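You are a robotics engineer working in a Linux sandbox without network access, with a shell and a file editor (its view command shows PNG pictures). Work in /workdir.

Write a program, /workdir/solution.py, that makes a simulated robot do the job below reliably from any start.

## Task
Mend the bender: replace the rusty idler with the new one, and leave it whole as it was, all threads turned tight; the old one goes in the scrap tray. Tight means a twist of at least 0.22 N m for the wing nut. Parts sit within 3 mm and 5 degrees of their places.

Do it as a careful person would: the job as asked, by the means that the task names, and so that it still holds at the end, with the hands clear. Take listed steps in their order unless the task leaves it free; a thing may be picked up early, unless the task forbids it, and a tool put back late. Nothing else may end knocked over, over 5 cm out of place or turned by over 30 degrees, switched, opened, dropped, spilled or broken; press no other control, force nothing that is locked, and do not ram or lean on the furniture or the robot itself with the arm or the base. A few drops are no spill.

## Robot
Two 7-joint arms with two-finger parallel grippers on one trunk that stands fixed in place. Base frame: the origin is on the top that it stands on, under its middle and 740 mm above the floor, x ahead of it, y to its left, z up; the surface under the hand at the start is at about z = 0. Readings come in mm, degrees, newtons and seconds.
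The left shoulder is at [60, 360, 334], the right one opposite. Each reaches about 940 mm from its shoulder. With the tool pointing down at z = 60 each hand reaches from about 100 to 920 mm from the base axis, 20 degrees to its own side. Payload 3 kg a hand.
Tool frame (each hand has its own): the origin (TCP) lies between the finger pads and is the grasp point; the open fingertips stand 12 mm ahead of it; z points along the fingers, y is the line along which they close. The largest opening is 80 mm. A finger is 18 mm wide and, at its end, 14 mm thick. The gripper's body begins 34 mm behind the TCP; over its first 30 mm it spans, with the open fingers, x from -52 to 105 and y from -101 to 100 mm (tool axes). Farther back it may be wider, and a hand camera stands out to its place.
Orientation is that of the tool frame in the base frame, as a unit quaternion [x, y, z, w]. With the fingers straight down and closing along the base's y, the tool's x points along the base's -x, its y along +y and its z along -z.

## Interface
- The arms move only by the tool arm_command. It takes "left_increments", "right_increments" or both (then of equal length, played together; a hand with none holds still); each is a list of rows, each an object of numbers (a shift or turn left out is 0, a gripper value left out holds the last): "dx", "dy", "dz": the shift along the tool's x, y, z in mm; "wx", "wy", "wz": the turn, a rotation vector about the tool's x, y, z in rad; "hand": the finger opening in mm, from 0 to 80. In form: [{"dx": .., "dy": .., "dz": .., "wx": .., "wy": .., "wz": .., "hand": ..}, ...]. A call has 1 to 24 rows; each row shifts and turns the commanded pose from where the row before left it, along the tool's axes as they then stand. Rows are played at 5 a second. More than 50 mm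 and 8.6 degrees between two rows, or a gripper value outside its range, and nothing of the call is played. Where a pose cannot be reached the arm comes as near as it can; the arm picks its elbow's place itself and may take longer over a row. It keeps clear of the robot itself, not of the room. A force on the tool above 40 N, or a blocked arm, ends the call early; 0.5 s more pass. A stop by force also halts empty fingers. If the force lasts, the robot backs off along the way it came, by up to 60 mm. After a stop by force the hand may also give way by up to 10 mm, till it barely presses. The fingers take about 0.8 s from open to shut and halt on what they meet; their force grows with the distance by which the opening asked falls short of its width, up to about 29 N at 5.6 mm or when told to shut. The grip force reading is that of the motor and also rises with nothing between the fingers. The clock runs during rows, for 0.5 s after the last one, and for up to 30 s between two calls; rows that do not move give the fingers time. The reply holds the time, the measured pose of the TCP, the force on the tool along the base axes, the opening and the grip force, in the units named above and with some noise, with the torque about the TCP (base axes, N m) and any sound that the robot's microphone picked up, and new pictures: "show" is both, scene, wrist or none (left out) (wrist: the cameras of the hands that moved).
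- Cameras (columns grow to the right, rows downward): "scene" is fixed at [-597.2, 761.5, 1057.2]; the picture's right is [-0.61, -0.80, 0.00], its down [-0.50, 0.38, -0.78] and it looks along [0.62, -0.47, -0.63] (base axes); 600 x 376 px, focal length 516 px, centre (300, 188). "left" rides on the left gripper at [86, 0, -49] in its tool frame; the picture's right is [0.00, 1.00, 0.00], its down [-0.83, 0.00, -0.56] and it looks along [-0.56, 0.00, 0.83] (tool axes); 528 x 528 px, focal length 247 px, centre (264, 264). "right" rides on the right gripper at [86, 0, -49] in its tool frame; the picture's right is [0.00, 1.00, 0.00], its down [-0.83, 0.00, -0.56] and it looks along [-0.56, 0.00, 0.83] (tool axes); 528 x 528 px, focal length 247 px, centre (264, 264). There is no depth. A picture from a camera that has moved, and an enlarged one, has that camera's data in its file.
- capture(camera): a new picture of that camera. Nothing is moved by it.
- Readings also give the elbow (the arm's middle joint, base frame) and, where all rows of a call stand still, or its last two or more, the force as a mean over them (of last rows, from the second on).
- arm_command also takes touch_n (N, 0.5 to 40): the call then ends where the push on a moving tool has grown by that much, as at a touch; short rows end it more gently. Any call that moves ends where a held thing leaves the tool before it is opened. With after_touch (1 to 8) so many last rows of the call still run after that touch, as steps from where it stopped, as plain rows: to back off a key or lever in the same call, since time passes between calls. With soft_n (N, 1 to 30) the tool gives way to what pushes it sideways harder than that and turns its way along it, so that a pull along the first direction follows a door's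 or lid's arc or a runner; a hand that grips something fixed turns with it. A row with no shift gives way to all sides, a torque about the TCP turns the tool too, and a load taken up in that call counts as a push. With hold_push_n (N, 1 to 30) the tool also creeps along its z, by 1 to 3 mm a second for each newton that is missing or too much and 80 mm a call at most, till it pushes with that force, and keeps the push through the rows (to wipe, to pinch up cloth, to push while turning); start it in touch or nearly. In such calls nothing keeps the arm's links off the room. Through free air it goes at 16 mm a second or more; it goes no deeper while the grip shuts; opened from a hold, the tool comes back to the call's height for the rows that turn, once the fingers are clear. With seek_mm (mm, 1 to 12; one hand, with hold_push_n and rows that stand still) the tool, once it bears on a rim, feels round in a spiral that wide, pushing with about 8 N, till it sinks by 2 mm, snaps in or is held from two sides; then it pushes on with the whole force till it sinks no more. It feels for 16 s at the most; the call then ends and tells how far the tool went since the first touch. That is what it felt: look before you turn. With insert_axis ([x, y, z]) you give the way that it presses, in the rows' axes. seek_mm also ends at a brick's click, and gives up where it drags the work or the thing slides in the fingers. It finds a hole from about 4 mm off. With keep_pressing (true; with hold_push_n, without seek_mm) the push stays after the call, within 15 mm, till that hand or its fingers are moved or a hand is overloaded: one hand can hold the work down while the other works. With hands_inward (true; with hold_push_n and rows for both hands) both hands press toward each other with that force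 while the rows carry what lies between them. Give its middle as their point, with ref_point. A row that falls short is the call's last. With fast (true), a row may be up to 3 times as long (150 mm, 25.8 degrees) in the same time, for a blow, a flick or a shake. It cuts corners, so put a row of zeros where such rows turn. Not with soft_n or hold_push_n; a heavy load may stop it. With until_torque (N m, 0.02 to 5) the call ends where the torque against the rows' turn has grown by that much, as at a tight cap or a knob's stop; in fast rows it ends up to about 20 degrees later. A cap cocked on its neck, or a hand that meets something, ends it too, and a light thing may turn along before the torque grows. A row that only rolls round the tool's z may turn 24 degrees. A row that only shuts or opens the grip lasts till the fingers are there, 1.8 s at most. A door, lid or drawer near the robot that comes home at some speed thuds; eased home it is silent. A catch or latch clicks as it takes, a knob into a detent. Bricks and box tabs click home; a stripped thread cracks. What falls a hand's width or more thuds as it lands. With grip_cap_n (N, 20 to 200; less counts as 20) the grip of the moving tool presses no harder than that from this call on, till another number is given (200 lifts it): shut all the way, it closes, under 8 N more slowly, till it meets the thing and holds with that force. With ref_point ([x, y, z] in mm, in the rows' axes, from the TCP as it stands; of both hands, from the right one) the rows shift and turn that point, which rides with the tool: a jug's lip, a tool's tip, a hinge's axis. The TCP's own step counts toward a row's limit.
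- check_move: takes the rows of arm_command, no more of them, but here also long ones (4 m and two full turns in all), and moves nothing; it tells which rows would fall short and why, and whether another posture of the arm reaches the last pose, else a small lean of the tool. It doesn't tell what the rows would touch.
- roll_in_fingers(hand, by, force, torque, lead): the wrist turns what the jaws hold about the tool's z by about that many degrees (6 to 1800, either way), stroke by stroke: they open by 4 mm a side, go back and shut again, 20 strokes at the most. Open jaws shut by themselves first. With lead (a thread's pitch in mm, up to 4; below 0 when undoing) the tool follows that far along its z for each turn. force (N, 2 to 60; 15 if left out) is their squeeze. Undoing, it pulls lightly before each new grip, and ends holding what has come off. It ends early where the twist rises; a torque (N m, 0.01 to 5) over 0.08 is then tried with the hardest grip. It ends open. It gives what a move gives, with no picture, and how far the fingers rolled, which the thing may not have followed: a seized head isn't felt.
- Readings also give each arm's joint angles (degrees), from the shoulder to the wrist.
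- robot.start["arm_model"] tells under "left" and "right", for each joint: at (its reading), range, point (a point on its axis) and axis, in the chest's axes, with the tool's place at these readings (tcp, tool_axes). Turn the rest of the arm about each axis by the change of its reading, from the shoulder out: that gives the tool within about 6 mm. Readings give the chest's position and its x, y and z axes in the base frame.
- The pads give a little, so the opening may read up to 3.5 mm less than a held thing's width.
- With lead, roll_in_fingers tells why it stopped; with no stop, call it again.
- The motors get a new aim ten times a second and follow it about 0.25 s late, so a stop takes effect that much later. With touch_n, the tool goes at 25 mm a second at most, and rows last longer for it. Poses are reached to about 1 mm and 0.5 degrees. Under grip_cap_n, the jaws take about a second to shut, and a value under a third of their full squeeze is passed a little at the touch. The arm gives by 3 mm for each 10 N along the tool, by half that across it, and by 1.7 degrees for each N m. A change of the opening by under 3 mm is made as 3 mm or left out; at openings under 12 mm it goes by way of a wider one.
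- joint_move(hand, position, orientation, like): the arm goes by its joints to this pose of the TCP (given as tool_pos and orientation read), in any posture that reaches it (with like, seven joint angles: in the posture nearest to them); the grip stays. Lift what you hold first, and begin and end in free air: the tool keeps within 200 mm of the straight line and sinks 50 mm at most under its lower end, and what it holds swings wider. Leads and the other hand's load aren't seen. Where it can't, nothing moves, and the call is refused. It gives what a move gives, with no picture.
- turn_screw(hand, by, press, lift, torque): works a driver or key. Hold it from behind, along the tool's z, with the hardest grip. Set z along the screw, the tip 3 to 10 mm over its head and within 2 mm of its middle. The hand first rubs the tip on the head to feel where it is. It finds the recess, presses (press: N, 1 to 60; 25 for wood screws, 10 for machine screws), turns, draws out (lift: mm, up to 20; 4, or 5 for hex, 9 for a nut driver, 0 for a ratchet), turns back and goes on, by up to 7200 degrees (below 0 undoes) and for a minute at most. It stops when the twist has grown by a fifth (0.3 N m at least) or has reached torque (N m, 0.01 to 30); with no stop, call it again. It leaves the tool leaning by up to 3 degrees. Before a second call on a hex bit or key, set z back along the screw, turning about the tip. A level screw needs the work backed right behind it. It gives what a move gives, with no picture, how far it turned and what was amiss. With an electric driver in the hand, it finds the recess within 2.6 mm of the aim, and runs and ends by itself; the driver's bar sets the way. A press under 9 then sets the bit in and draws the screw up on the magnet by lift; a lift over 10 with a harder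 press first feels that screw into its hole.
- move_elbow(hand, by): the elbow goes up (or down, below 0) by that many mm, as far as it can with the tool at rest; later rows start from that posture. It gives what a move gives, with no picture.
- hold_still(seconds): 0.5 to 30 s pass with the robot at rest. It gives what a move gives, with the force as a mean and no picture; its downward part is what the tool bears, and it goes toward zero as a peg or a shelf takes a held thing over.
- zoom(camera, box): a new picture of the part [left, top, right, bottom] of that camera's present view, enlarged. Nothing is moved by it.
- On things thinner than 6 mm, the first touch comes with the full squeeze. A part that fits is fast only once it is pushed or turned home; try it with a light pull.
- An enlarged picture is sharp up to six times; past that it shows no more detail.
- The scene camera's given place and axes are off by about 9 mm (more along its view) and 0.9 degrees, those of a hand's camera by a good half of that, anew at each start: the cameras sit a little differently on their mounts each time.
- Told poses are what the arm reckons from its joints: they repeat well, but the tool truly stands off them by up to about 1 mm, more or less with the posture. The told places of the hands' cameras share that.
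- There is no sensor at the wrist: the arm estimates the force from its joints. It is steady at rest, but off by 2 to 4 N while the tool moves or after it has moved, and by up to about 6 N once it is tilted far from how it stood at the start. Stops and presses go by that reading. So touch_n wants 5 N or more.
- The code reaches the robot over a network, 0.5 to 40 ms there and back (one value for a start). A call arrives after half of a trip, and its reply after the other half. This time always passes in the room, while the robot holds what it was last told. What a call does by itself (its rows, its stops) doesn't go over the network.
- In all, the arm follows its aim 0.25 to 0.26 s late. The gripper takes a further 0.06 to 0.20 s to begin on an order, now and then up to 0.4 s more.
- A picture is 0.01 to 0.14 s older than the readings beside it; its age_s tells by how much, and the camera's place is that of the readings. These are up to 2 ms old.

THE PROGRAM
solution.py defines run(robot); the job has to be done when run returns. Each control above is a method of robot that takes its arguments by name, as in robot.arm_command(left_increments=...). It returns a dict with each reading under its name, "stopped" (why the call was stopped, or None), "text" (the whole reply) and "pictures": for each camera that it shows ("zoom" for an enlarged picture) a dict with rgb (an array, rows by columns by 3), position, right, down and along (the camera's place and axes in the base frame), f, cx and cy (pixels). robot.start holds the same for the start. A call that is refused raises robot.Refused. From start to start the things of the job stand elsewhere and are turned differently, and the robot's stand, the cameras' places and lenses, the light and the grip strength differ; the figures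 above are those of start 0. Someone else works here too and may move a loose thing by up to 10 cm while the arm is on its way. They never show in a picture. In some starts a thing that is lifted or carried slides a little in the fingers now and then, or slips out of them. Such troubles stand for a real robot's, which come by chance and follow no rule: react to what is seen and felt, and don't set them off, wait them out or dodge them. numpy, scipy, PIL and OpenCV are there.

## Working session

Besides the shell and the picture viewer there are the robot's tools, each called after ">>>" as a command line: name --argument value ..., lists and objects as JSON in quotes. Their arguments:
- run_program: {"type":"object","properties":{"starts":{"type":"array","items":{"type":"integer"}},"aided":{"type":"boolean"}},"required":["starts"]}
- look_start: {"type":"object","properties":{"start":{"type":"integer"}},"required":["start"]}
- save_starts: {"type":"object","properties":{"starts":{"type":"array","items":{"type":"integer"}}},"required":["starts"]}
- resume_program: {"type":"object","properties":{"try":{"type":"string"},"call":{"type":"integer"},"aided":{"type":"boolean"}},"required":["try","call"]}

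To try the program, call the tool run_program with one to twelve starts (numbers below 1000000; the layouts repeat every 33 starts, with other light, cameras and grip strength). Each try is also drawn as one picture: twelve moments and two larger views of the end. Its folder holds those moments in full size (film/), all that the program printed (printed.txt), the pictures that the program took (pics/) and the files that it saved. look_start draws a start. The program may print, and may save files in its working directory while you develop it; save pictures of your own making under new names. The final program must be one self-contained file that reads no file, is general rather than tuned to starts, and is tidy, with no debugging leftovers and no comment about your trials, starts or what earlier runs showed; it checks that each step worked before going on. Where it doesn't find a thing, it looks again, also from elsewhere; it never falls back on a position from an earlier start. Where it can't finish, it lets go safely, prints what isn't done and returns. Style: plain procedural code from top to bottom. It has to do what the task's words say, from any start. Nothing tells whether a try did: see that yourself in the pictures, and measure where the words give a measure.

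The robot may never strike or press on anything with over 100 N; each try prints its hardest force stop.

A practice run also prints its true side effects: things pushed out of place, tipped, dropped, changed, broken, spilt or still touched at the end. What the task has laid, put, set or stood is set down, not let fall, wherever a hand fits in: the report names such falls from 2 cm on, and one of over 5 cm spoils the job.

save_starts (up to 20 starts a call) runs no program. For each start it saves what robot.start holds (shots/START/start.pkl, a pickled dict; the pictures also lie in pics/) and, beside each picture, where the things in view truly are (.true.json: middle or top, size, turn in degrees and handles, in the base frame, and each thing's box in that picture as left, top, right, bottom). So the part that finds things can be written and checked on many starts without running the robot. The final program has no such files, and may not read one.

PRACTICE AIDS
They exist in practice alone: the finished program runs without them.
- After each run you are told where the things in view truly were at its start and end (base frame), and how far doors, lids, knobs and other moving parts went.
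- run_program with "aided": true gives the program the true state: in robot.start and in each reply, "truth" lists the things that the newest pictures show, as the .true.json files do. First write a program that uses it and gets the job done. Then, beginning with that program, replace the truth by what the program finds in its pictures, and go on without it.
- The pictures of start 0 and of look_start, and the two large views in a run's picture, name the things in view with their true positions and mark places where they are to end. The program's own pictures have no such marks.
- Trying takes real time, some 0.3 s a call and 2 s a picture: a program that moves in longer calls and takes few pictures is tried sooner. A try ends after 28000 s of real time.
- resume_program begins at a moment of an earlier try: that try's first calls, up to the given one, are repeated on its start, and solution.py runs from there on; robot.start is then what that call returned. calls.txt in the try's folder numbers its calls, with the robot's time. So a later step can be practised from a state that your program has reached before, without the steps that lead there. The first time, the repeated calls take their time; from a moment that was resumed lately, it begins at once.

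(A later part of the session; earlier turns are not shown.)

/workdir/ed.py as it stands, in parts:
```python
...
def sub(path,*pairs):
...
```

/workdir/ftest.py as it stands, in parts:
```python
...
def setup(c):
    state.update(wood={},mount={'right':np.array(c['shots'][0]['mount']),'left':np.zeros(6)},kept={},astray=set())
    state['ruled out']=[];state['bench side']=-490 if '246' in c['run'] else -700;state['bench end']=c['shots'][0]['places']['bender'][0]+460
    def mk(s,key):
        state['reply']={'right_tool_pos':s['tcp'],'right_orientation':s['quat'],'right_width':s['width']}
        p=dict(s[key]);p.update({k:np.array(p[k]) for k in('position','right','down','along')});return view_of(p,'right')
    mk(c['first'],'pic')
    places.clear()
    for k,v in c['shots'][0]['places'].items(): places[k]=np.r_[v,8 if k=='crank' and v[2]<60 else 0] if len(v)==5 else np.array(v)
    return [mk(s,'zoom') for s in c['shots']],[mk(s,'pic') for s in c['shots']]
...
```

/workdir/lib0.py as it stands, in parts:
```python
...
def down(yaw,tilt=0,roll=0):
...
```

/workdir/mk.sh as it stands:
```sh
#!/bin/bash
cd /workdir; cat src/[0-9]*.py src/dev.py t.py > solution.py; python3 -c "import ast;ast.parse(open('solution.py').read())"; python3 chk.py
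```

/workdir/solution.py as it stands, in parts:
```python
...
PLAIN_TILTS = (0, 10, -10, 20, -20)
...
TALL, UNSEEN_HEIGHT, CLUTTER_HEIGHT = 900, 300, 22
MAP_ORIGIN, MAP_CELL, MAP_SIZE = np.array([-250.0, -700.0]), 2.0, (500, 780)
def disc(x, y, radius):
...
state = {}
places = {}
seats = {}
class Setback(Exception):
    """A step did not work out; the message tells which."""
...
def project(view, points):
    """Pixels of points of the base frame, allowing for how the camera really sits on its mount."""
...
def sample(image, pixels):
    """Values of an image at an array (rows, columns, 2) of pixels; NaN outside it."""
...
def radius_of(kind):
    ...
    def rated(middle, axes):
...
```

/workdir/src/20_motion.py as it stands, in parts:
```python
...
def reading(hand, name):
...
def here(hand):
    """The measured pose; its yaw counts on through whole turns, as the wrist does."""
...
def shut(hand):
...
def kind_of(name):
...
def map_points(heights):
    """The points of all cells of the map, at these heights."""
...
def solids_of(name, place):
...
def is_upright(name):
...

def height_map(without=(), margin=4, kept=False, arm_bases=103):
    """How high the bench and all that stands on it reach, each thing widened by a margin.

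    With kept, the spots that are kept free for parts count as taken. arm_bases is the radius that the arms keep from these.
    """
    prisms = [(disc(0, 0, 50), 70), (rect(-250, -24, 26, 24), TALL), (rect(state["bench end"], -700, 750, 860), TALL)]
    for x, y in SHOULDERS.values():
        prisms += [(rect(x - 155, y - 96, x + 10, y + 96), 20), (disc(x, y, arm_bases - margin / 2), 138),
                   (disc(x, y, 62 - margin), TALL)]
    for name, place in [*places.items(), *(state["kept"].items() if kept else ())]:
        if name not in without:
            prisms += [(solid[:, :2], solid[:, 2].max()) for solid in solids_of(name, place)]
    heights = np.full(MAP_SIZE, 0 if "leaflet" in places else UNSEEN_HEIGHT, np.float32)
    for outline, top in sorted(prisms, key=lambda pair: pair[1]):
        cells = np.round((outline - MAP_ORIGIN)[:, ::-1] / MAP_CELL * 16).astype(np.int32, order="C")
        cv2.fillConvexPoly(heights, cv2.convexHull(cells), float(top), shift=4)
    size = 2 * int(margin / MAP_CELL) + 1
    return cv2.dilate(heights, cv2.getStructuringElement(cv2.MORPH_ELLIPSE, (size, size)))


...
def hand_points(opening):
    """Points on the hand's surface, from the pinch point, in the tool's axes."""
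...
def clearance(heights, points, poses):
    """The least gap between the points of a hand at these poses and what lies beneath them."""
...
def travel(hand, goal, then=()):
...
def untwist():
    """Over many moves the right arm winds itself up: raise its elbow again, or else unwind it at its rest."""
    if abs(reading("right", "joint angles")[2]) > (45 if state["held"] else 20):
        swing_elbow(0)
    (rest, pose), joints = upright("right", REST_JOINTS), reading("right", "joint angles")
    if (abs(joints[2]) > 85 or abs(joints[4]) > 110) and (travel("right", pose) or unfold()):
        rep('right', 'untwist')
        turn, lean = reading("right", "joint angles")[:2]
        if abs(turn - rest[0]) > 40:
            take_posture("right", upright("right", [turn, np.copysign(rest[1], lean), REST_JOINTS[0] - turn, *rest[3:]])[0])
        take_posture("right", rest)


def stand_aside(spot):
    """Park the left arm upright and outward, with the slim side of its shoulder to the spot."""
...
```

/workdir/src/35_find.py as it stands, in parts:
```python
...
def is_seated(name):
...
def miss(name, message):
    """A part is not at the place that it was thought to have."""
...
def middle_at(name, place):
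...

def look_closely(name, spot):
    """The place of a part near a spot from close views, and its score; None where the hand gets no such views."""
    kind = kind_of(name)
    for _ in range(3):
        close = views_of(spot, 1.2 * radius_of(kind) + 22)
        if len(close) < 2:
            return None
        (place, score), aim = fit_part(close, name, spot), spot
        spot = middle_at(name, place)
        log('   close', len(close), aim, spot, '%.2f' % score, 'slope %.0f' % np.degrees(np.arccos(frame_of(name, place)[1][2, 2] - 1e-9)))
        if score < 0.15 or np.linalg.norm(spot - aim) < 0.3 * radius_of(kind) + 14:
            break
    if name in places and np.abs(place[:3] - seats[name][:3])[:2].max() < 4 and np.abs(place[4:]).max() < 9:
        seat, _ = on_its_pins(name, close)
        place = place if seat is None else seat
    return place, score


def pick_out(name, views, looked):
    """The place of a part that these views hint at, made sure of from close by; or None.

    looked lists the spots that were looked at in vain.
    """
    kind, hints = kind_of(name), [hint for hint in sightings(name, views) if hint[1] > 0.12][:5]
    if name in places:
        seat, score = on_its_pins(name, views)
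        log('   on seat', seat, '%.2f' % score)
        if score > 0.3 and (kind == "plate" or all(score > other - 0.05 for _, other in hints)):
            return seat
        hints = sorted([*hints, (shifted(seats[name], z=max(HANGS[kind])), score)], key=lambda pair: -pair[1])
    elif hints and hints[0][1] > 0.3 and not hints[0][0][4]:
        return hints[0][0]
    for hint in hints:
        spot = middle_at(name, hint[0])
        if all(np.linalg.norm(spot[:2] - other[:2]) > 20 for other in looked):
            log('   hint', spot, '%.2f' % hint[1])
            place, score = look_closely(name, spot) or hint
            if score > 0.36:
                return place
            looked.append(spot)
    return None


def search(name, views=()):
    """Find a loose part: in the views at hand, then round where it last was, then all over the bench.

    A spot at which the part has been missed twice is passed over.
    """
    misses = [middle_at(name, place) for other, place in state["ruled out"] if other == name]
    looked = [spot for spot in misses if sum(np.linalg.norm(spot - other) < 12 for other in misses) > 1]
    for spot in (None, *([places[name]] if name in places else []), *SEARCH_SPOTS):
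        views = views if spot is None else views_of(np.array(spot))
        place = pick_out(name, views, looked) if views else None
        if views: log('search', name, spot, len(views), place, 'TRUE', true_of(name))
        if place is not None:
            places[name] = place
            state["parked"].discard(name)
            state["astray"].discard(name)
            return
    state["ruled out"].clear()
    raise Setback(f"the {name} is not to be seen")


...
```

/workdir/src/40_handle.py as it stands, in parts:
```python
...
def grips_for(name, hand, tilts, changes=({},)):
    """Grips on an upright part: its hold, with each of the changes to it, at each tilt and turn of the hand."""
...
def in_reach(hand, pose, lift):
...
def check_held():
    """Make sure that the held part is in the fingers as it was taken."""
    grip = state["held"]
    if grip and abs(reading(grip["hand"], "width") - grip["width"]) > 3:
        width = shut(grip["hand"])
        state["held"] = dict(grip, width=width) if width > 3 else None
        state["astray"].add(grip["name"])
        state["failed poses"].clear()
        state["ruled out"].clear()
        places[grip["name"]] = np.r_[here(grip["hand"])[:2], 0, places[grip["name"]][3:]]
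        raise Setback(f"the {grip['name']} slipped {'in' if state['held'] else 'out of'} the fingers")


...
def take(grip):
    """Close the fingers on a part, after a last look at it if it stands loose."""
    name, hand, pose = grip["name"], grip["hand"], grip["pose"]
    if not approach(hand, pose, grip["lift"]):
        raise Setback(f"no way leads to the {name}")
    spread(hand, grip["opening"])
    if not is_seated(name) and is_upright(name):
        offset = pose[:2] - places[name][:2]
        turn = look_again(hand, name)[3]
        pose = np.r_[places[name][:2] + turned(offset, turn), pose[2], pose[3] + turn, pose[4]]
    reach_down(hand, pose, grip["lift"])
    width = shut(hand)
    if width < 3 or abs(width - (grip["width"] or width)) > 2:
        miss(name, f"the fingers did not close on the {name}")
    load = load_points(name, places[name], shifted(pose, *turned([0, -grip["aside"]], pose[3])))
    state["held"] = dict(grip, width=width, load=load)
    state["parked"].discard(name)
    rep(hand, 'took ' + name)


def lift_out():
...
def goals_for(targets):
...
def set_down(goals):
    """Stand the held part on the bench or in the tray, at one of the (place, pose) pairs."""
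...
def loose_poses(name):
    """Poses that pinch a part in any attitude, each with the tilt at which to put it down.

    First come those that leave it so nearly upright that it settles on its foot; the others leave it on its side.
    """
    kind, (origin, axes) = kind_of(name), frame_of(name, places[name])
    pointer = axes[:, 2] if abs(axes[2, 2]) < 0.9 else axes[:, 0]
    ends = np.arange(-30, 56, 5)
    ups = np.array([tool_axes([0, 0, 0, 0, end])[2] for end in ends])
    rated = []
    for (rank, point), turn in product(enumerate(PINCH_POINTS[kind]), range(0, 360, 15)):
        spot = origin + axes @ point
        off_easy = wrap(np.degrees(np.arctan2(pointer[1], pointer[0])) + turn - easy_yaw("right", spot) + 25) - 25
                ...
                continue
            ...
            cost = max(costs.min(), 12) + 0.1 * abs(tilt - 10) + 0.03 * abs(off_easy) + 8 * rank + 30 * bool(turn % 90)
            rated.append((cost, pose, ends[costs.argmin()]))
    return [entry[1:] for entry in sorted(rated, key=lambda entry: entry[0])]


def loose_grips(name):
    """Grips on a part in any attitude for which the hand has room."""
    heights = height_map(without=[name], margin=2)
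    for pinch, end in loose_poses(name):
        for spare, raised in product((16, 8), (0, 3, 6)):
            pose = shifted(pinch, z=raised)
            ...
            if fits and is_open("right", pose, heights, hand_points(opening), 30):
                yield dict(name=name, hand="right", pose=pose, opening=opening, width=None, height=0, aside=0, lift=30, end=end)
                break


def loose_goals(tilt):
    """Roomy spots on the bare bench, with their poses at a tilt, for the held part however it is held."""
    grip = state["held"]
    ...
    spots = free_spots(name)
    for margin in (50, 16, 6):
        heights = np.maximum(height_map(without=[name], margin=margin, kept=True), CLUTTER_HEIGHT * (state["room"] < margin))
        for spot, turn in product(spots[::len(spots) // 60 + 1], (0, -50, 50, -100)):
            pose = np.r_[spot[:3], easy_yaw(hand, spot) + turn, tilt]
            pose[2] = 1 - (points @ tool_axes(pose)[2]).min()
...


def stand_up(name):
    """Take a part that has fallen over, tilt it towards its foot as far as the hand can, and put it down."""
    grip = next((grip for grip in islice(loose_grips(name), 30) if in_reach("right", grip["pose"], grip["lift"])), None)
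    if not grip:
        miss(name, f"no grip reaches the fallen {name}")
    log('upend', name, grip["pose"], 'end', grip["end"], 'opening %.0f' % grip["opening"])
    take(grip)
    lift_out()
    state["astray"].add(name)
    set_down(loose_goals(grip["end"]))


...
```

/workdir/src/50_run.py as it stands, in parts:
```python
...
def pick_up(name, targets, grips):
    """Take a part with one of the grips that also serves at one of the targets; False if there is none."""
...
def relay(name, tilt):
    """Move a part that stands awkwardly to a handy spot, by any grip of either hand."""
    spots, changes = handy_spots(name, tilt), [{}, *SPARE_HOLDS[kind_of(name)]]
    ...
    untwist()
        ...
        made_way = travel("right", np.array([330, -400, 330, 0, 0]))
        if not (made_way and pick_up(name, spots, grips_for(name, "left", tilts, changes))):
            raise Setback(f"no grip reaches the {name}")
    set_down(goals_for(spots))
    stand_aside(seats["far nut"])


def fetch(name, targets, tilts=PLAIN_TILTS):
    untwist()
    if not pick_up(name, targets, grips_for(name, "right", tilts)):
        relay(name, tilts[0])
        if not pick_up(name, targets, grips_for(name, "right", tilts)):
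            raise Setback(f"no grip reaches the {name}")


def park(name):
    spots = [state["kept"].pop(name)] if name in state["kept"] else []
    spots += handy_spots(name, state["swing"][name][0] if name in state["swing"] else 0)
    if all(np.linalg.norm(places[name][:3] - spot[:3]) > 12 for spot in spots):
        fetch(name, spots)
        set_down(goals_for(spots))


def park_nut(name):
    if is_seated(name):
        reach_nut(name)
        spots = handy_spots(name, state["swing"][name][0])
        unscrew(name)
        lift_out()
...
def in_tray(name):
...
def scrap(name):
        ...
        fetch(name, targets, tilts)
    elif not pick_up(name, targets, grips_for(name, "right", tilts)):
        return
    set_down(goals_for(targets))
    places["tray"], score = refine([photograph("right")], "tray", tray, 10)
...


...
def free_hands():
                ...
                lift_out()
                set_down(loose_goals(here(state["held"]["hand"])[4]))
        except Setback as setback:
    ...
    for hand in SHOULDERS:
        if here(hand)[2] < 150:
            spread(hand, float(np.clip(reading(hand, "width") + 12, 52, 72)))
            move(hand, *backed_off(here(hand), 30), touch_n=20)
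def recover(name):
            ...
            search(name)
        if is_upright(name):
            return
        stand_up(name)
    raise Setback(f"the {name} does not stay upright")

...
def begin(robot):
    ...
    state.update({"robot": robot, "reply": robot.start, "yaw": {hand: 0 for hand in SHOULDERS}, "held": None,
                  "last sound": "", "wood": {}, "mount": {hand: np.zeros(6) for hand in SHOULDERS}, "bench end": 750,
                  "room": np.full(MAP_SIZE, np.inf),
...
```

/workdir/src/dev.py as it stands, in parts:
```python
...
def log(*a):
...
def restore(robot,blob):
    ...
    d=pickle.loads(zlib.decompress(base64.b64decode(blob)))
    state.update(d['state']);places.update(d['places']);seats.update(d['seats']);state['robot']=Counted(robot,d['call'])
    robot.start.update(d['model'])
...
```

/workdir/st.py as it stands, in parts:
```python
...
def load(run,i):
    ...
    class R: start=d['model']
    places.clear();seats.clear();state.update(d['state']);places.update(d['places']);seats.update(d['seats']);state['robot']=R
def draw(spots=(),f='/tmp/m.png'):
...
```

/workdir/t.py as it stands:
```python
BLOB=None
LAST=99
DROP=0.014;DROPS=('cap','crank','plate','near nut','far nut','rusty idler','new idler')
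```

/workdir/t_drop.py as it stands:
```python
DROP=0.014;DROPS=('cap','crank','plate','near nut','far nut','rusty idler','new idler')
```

```bash
cd /workdir; python3 - <<'E'
from ed import sub
sub('src/20_motion.py',('''    size = 2 * int(margin / MAP_CELL) + 1
''','''    heights[state["clutter"] & (heights == 0) & ("clutter" not in without)] = CLUTTER_HEIGHT
    size = 2 * int(margin / MAP_CELL) + 1
'''),
('''    """Over many moves the right arm winds itself up: raise its elbow again, or else unwind it at its rest."""
''','''    """Over many moves the right arm winds itself up: ease its wrist and raise its elbow, or else unwind it at its rest."""
    if reading("right", "joint angles")[5] < -15:
        travel("right", here("right") * [1, 1, 1, 1, 0])
'''))
sub('src/35_find.py',('''    if name in places and np.abs(place[:3] - seats[name][:3])[:2].max() < 4 and''','''    if score > 0.36:
        state["clutter"] = clutter_round(close, name, place)
    if name in places and np.abs(place[:2] - seats[name][:2]).max() < 4 and'''),
('''def look_closely(''','''def clutter_round(views, name, place):
    """The cells of the map round a part over which no view shows bare bench, and no known thing stands."""
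    woods = np.array([sample(view["maps"]["wood"], project(view, map_points(8))) for view in views])
    hidden = (np.isfinite(woods).sum(axis=0) > 1) & ~(woods > 0.4).any(axis=0)
    known = height_map(without=[name, "clutter"], margin=8)
    for solid in solids_of(name, place):
        cv2.fillConvexPoly(known, cells_of(np.vstack([disc(x, y, 7) for x, y, _ in solid])), 1, shift=4)
    return hidden & (known == 0)


def look_closely('''),
('''    elif hints and hints[0][1] > 0.3 and not hints[0][0][4]:
        return hints[0][0]
''',''),
('''    misses = [middle_at(name, place) for''','''    state["clutter"] = False
    misses = [middle_at(name, place) for'''))
sub('src/20_motion.py',('''        cells = np.round((outline - MAP_ORIGIN)[:, ::-1] / MAP_CELL * 16).astype(np.int32, order="C")
        cv2.fillConvexPoly(heights, cv2.convexHull(cells), float(top), shift=4)
''','''        cv2.fillConvexPoly(heights, cells_of(outline), float(top), shift=4)
'''),('''def height_map(''','''def cells_of(outline):
    """The convex hull of points in the plane, in sixteenths of the map's cells."""
    return cv2.convexHull(np.round((outline - MAP_ORIGIN)[:, ::-1] / MAP_CELL * 16).astype(np.int32, order="C"))


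def height_map('''))
sub('src/40_handle.py',('''    """Make sure that the held part is in the fingers as it was taken."""
    grip = state["held"]
    if grip and abs(reading(grip["hand"], "width") - grip["width"]) > 3:
        width = shut(grip["hand"])
        state["held"] = dict(grip, width=width) if width > 3 else None
        state["astray"].add(grip["name"])
        state["failed poses"].clear()
        state["ruled out"].clear()
        places[grip["name"]] = np.r_[here(grip["hand"])[:2], 0, places[grip["name"]][3:]]
        raise Setback(f"the {grip['name']} slipped {'in' if state['held'] else 'out of'} the fingers")
''','''    """Make sure that the held part is in the fingers as it was taken. Low over its seat, they may have caught a pin instead."""
    grip = state["held"]
    if grip and abs(reading(grip["hand"], "width") - grip["width"]) > 3:
        name, width, pose = grip["name"], shut(grip["hand"]), here(grip["hand"])
        at_pins = np.linalg.norm(pose[:2] - seats[name][:2]) < 15 and pose[2] < 112
        state["held"] = dict(grip, width=width) if width > 3 and not (at_pins and width < 15) else None
        state["astray"].add(name)
        state["failed poses"].clear()
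        state["ruled out"].clear()
        places[name] = np.r_[pose[:2], 0, places[name][3:]]
        raise Setback(f"the {name} slipped {'in' if state['held'] else 'out of'} the fingers")
'''),
('''        miss(name, f"the fingers did not close on the {name}")''','''        state["failed poses"] += [pose] * (width > 3)
        miss(name, f"the fingers did not close on the {name}")'''),
('''    """Poses that pinch a part in any attitude, each with the tilt at which to put it down.''','''    """Poses that pinch a part in any attitude, each with the best few tilts at which to put it down.'''),
('''            rated.append((cost, pose, ends[costs.argmin()]))''','''            rated.append((cost, pose, ends[costs.argsort()[:np.count_nonzero(costs < costs.min() + 25):2]]))'''),
('''    """Grips on a part in any attitude for which the hand has room."""
    heights = height_map(without=[name], margin=2)
    for pinch, end in loose_poses(name):
''','''    """Grips on a part in any attitude for which the hand has room, at last also among the clutter."""
    maps = [height_map(without=left_out, margin=2) for left_out in ([name], [name, "clutter"])]
    for heights, (pinch, ends) in product(maps, loose_poses(name)):
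'''),('lift=30, end=end)','lift=30, ends=ends)'),
('''def loose_goals(tilt):
    """Roomy spots on the bare bench, with their poses at a tilt, for the held part however it is held."""''','''def loose_goals(tilts):
    """Roomy spots on the bare bench, with their poses at one of the tilts, for the held part however it is held."""'''),
('''    for margin in (50, 16, 6):
        heights = np.maximum(height_map(without=[name], margin=margin, kept=True), CLUTTER_HEIGHT * (state["room"] < margin))
        for spot, turn in product(spots[::len(spots) // 60 + 1], (0, -50, 50, -100)):
''','''    for tilt, margin in product(tilts, (50, 16, 6)):
        heights = np.maximum(height_map(without=[name], margin=margin), CLUTTER_HEIGHT * (state["room"] < margin))
        for spot, turn in product(spots[::len(spots) // 60 + 1], (0, -50, 50, -100, -140) if tilt > -10 else (100, 50, 140, -140)):
'''),
('''def stand_up(name):
    """Take a part that has fallen over, tilt it towards its foot as far as the hand can, and put it down."""
    grip = next((grip for grip in islice(loose_grips(name), 30) if in_reach("right", grip["pose"], grip["lift"])), None)
    if not grip:
        miss(name, f"no grip reaches the fallen {name}")
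    log('upend', name, grip["pose"], 'end', grip["end"], 'opening %.0f' % grip["opening"])
    take(grip)
    lift_out()
    state["astray"].add(name)
    set_down(loose_goals(grip["end"]))
''','''def stand_up(name):
    """Take a part however it lies, tilt it towards its foot as far as the hand can, and put it down. False if no grip reaches it."""
    grip = next((grip for grip in islice(loose_grips(name), 40) if in_reach("right", grip["pose"], grip["lift"])), None)
    if grip:
        log('upend', name, grip["pose"], 'end', grip["ends"], 'opening %.0f' % grip["opening"])
        take(grip)
        lift_out()
        state["astray"].add(name)
        set_down(loose_goals(grip["ends"]))
    return bool(grip)
'''))
sub('src/50_run.py',('''    """Move a part that stands awkwardly to a handy spot, by any grip of either hand."""''','''    """Move a part that stands awkwardly to a handy spot, by any hold of either hand. False if none reaches it."""'''),
('''        if not (made_way and pick_up(name, spots, grips_for(name, "left", tilts, changes))):
            raise Setback(f"no grip reaches the {name}")
    set_down(goals_for(spots))
    stand_aside(seats["far nut"])


def fetch(name, targets, tilts=PLAIN_TILTS):
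    untwist()
    if not pick_up(name, targets, grips_for(name, "right", tilts)):
        relay(name, tilts[0])
        if not pick_up(name, targets, grips_for(name, "right", tilts)):
            raise Setback(f"no grip reaches the {name}")
''','''        if not (made_way and pick_up(name, spots, grips_for(name, "left", tilts, changes))):
            return False
    set_down(goals_for(spots))
    stand_aside(seats["far nut"])
    return True


def dig_out(name):
    """Stand a part on a free spot by any pinch; if none reaches it, move the nearest other part away."""
    if not stand_up(name):
        gaps = {other: np.linalg.norm(middle_at(other, places[other]) - middle_at(name, places[name])) - radius_of(kind_of(other))
                for other in state["parked"] - {name, "rusty idler"}}
        if min(gaps.values(), default=99) > 70 or not relay(min(gaps, key=gaps.get), 0):
            miss(name, f"no grip reaches the {name}")


def fetch(name, targets, tilts=PLAIN_TILTS):
    """Take a part with a grip that serves at one of the targets, by way of a handier spot if need be."""
    for _ in range(3):
        untwist()
        if pick_up(name, targets, grips_for(name, "right", tilts)):
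            return
        if not relay(name, tilts[0]) and not is_seated(name):
            dig_out(name)
            raise Setback(f"the {name} was hard to get at")
    raise Setback(f"no grip reaches the {name}")
'''),
('''                set_down(loose_goals(here(state["held"]["hand"])[4]))''','''                set_down(loose_goals([here(state["held"]["hand"])[4]]))'''),
('''        if here(hand)[2] < 150:
''','''        if clearance(height_map(), hand_points(60), [here(hand)]) < 45:
'''),
('''        if is_upright(name):
            return
        stand_up(name)
''','''        if is_upright(name) or (name == "rusty idler" and in_tray(name)):
            return
        dig_out(name)
'''),
('''    elif not pick_up(name, targets, grips_for(name, "right", tilts)):
        return
''','''    elif not (is_upright(name) and pick_up(name, targets, grips_for(name, "right", tilts))):
        if stand_up(name):
            raise Setback(f"the {name} lay askew in the tray")
        return
'''),
('''            state["ruled out"].clear()
            return True''','''            state["ruled out"].clear()
            state["clutter"] = False
            return True'''),
('"last sound": "", ','"last sound": "", "clutter": False, '))
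sub('ftest.py',("astray=set())","astray=set(),clutter=False)"))
sub('st.py',("places.clear();seats.clear();","places.clear();seats.clear();state['clutter']=False;"))
sub('src/dev.py',("    state.update(d['state']);","    state['clutter']=False;state.update(d['state']);"))
E
./res.sh t_drop.py -; python3 chk.py solution.py
```

```text
(no output)
```

```bash
cd /workdir && ls && wc -l src/*.py && cat res.sh && cat chks.sh && cat show.sh && cat sumlog.sh
```

```text
chk.py
chks.sh
crops.py
ddata.py
dev.py
ed.py
ftest.py
ikx.py
last.sh
lay.py
layouts.pkl
layouts.py
lib0.py
mk.sh
mklay.py
mont.py
off.py
offl.py
pdata.py
pics
ptest.py
res.sh
runs
shots
show.sh
solution.py
src
src_041
src_042
src_044
src_047
st.py
start0
sumlog.sh
t.py
t_aid.py
t_data.py
t_drop.py
t_fetch.py
t_job.py
t_x.py
zs.py
  123 src/10_head.py
  375 src/20_motion.py
  296 src/30_see.py
  266 src/35_find.py
  528 src/40_handle.py
  226 src/50_run.py
   70 src/dev.py
 1884 total
#!/bin/bash
# usage: res.sh harness [run step] [last]   -> builds solution.py, prints call to resume at
cd /workdir; python3 - "$@" <<'PY'
import sys,pickle,base64,zlib
h=sys.argv[1];blob=None;last=int(sys.argv[4]) if len(sys.argv)>4 else 99
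if len(sys.argv)>3 and sys.argv[2]!='-':
    b=open('runs/%s/state_%02d.pkl'%(sys.argv[2],int(sys.argv[3])),'rb').read();print('resume',sys.argv[2],'call',pickle.loads(b)['call']);blob=base64.b64encode(zlib.compress(b)).decode()
open('t.py','w').write('BLOB=%r\nLAST=%d\n'%(blob,last)+open(h).read())
PY
./mk.sh
#!/bin/bash
# chks.sh run pattern B max : compact chk lines before a pattern
grep -B${3:-10} -m${4:-1} -E "$2" /workdir/runs/$1/log.txt | sed -E 's/  +/ /g; s/\[ /[/g; s/row ([0-9]+)[0-9, ]*\(row [0-9]+:/r\1/; s/\(1 is at.*//' | uniq -c | cut -c5-${W:-150}
#!/bin/bash
# show.sh run pattern B A max
grep -v "  chk \|posture unsafe" /workdir/runs/$1/log.txt | grep -B${3:-4} -A${4:-4} -m${5:-6} -E "${2:-SETBACK}" | sed -E 's/np.float64//g; s/  +/ /g; s/\[ /[/g' | cut -c1-${W:-175}
#!/bin/bash
# usage: sumlog.sh 'run glob' [pattern]
for d in /workdir/runs/$1; do echo "#### $d"; grep -E "${2:-==|SETB|range|STOP|posture|untwist|set |slide|wiggle|seek|look|nut on|Trace}" $d/log.txt | sed 's/np.float64//g; s/  */ /g' | cut -c1-${W:-170}; done
```

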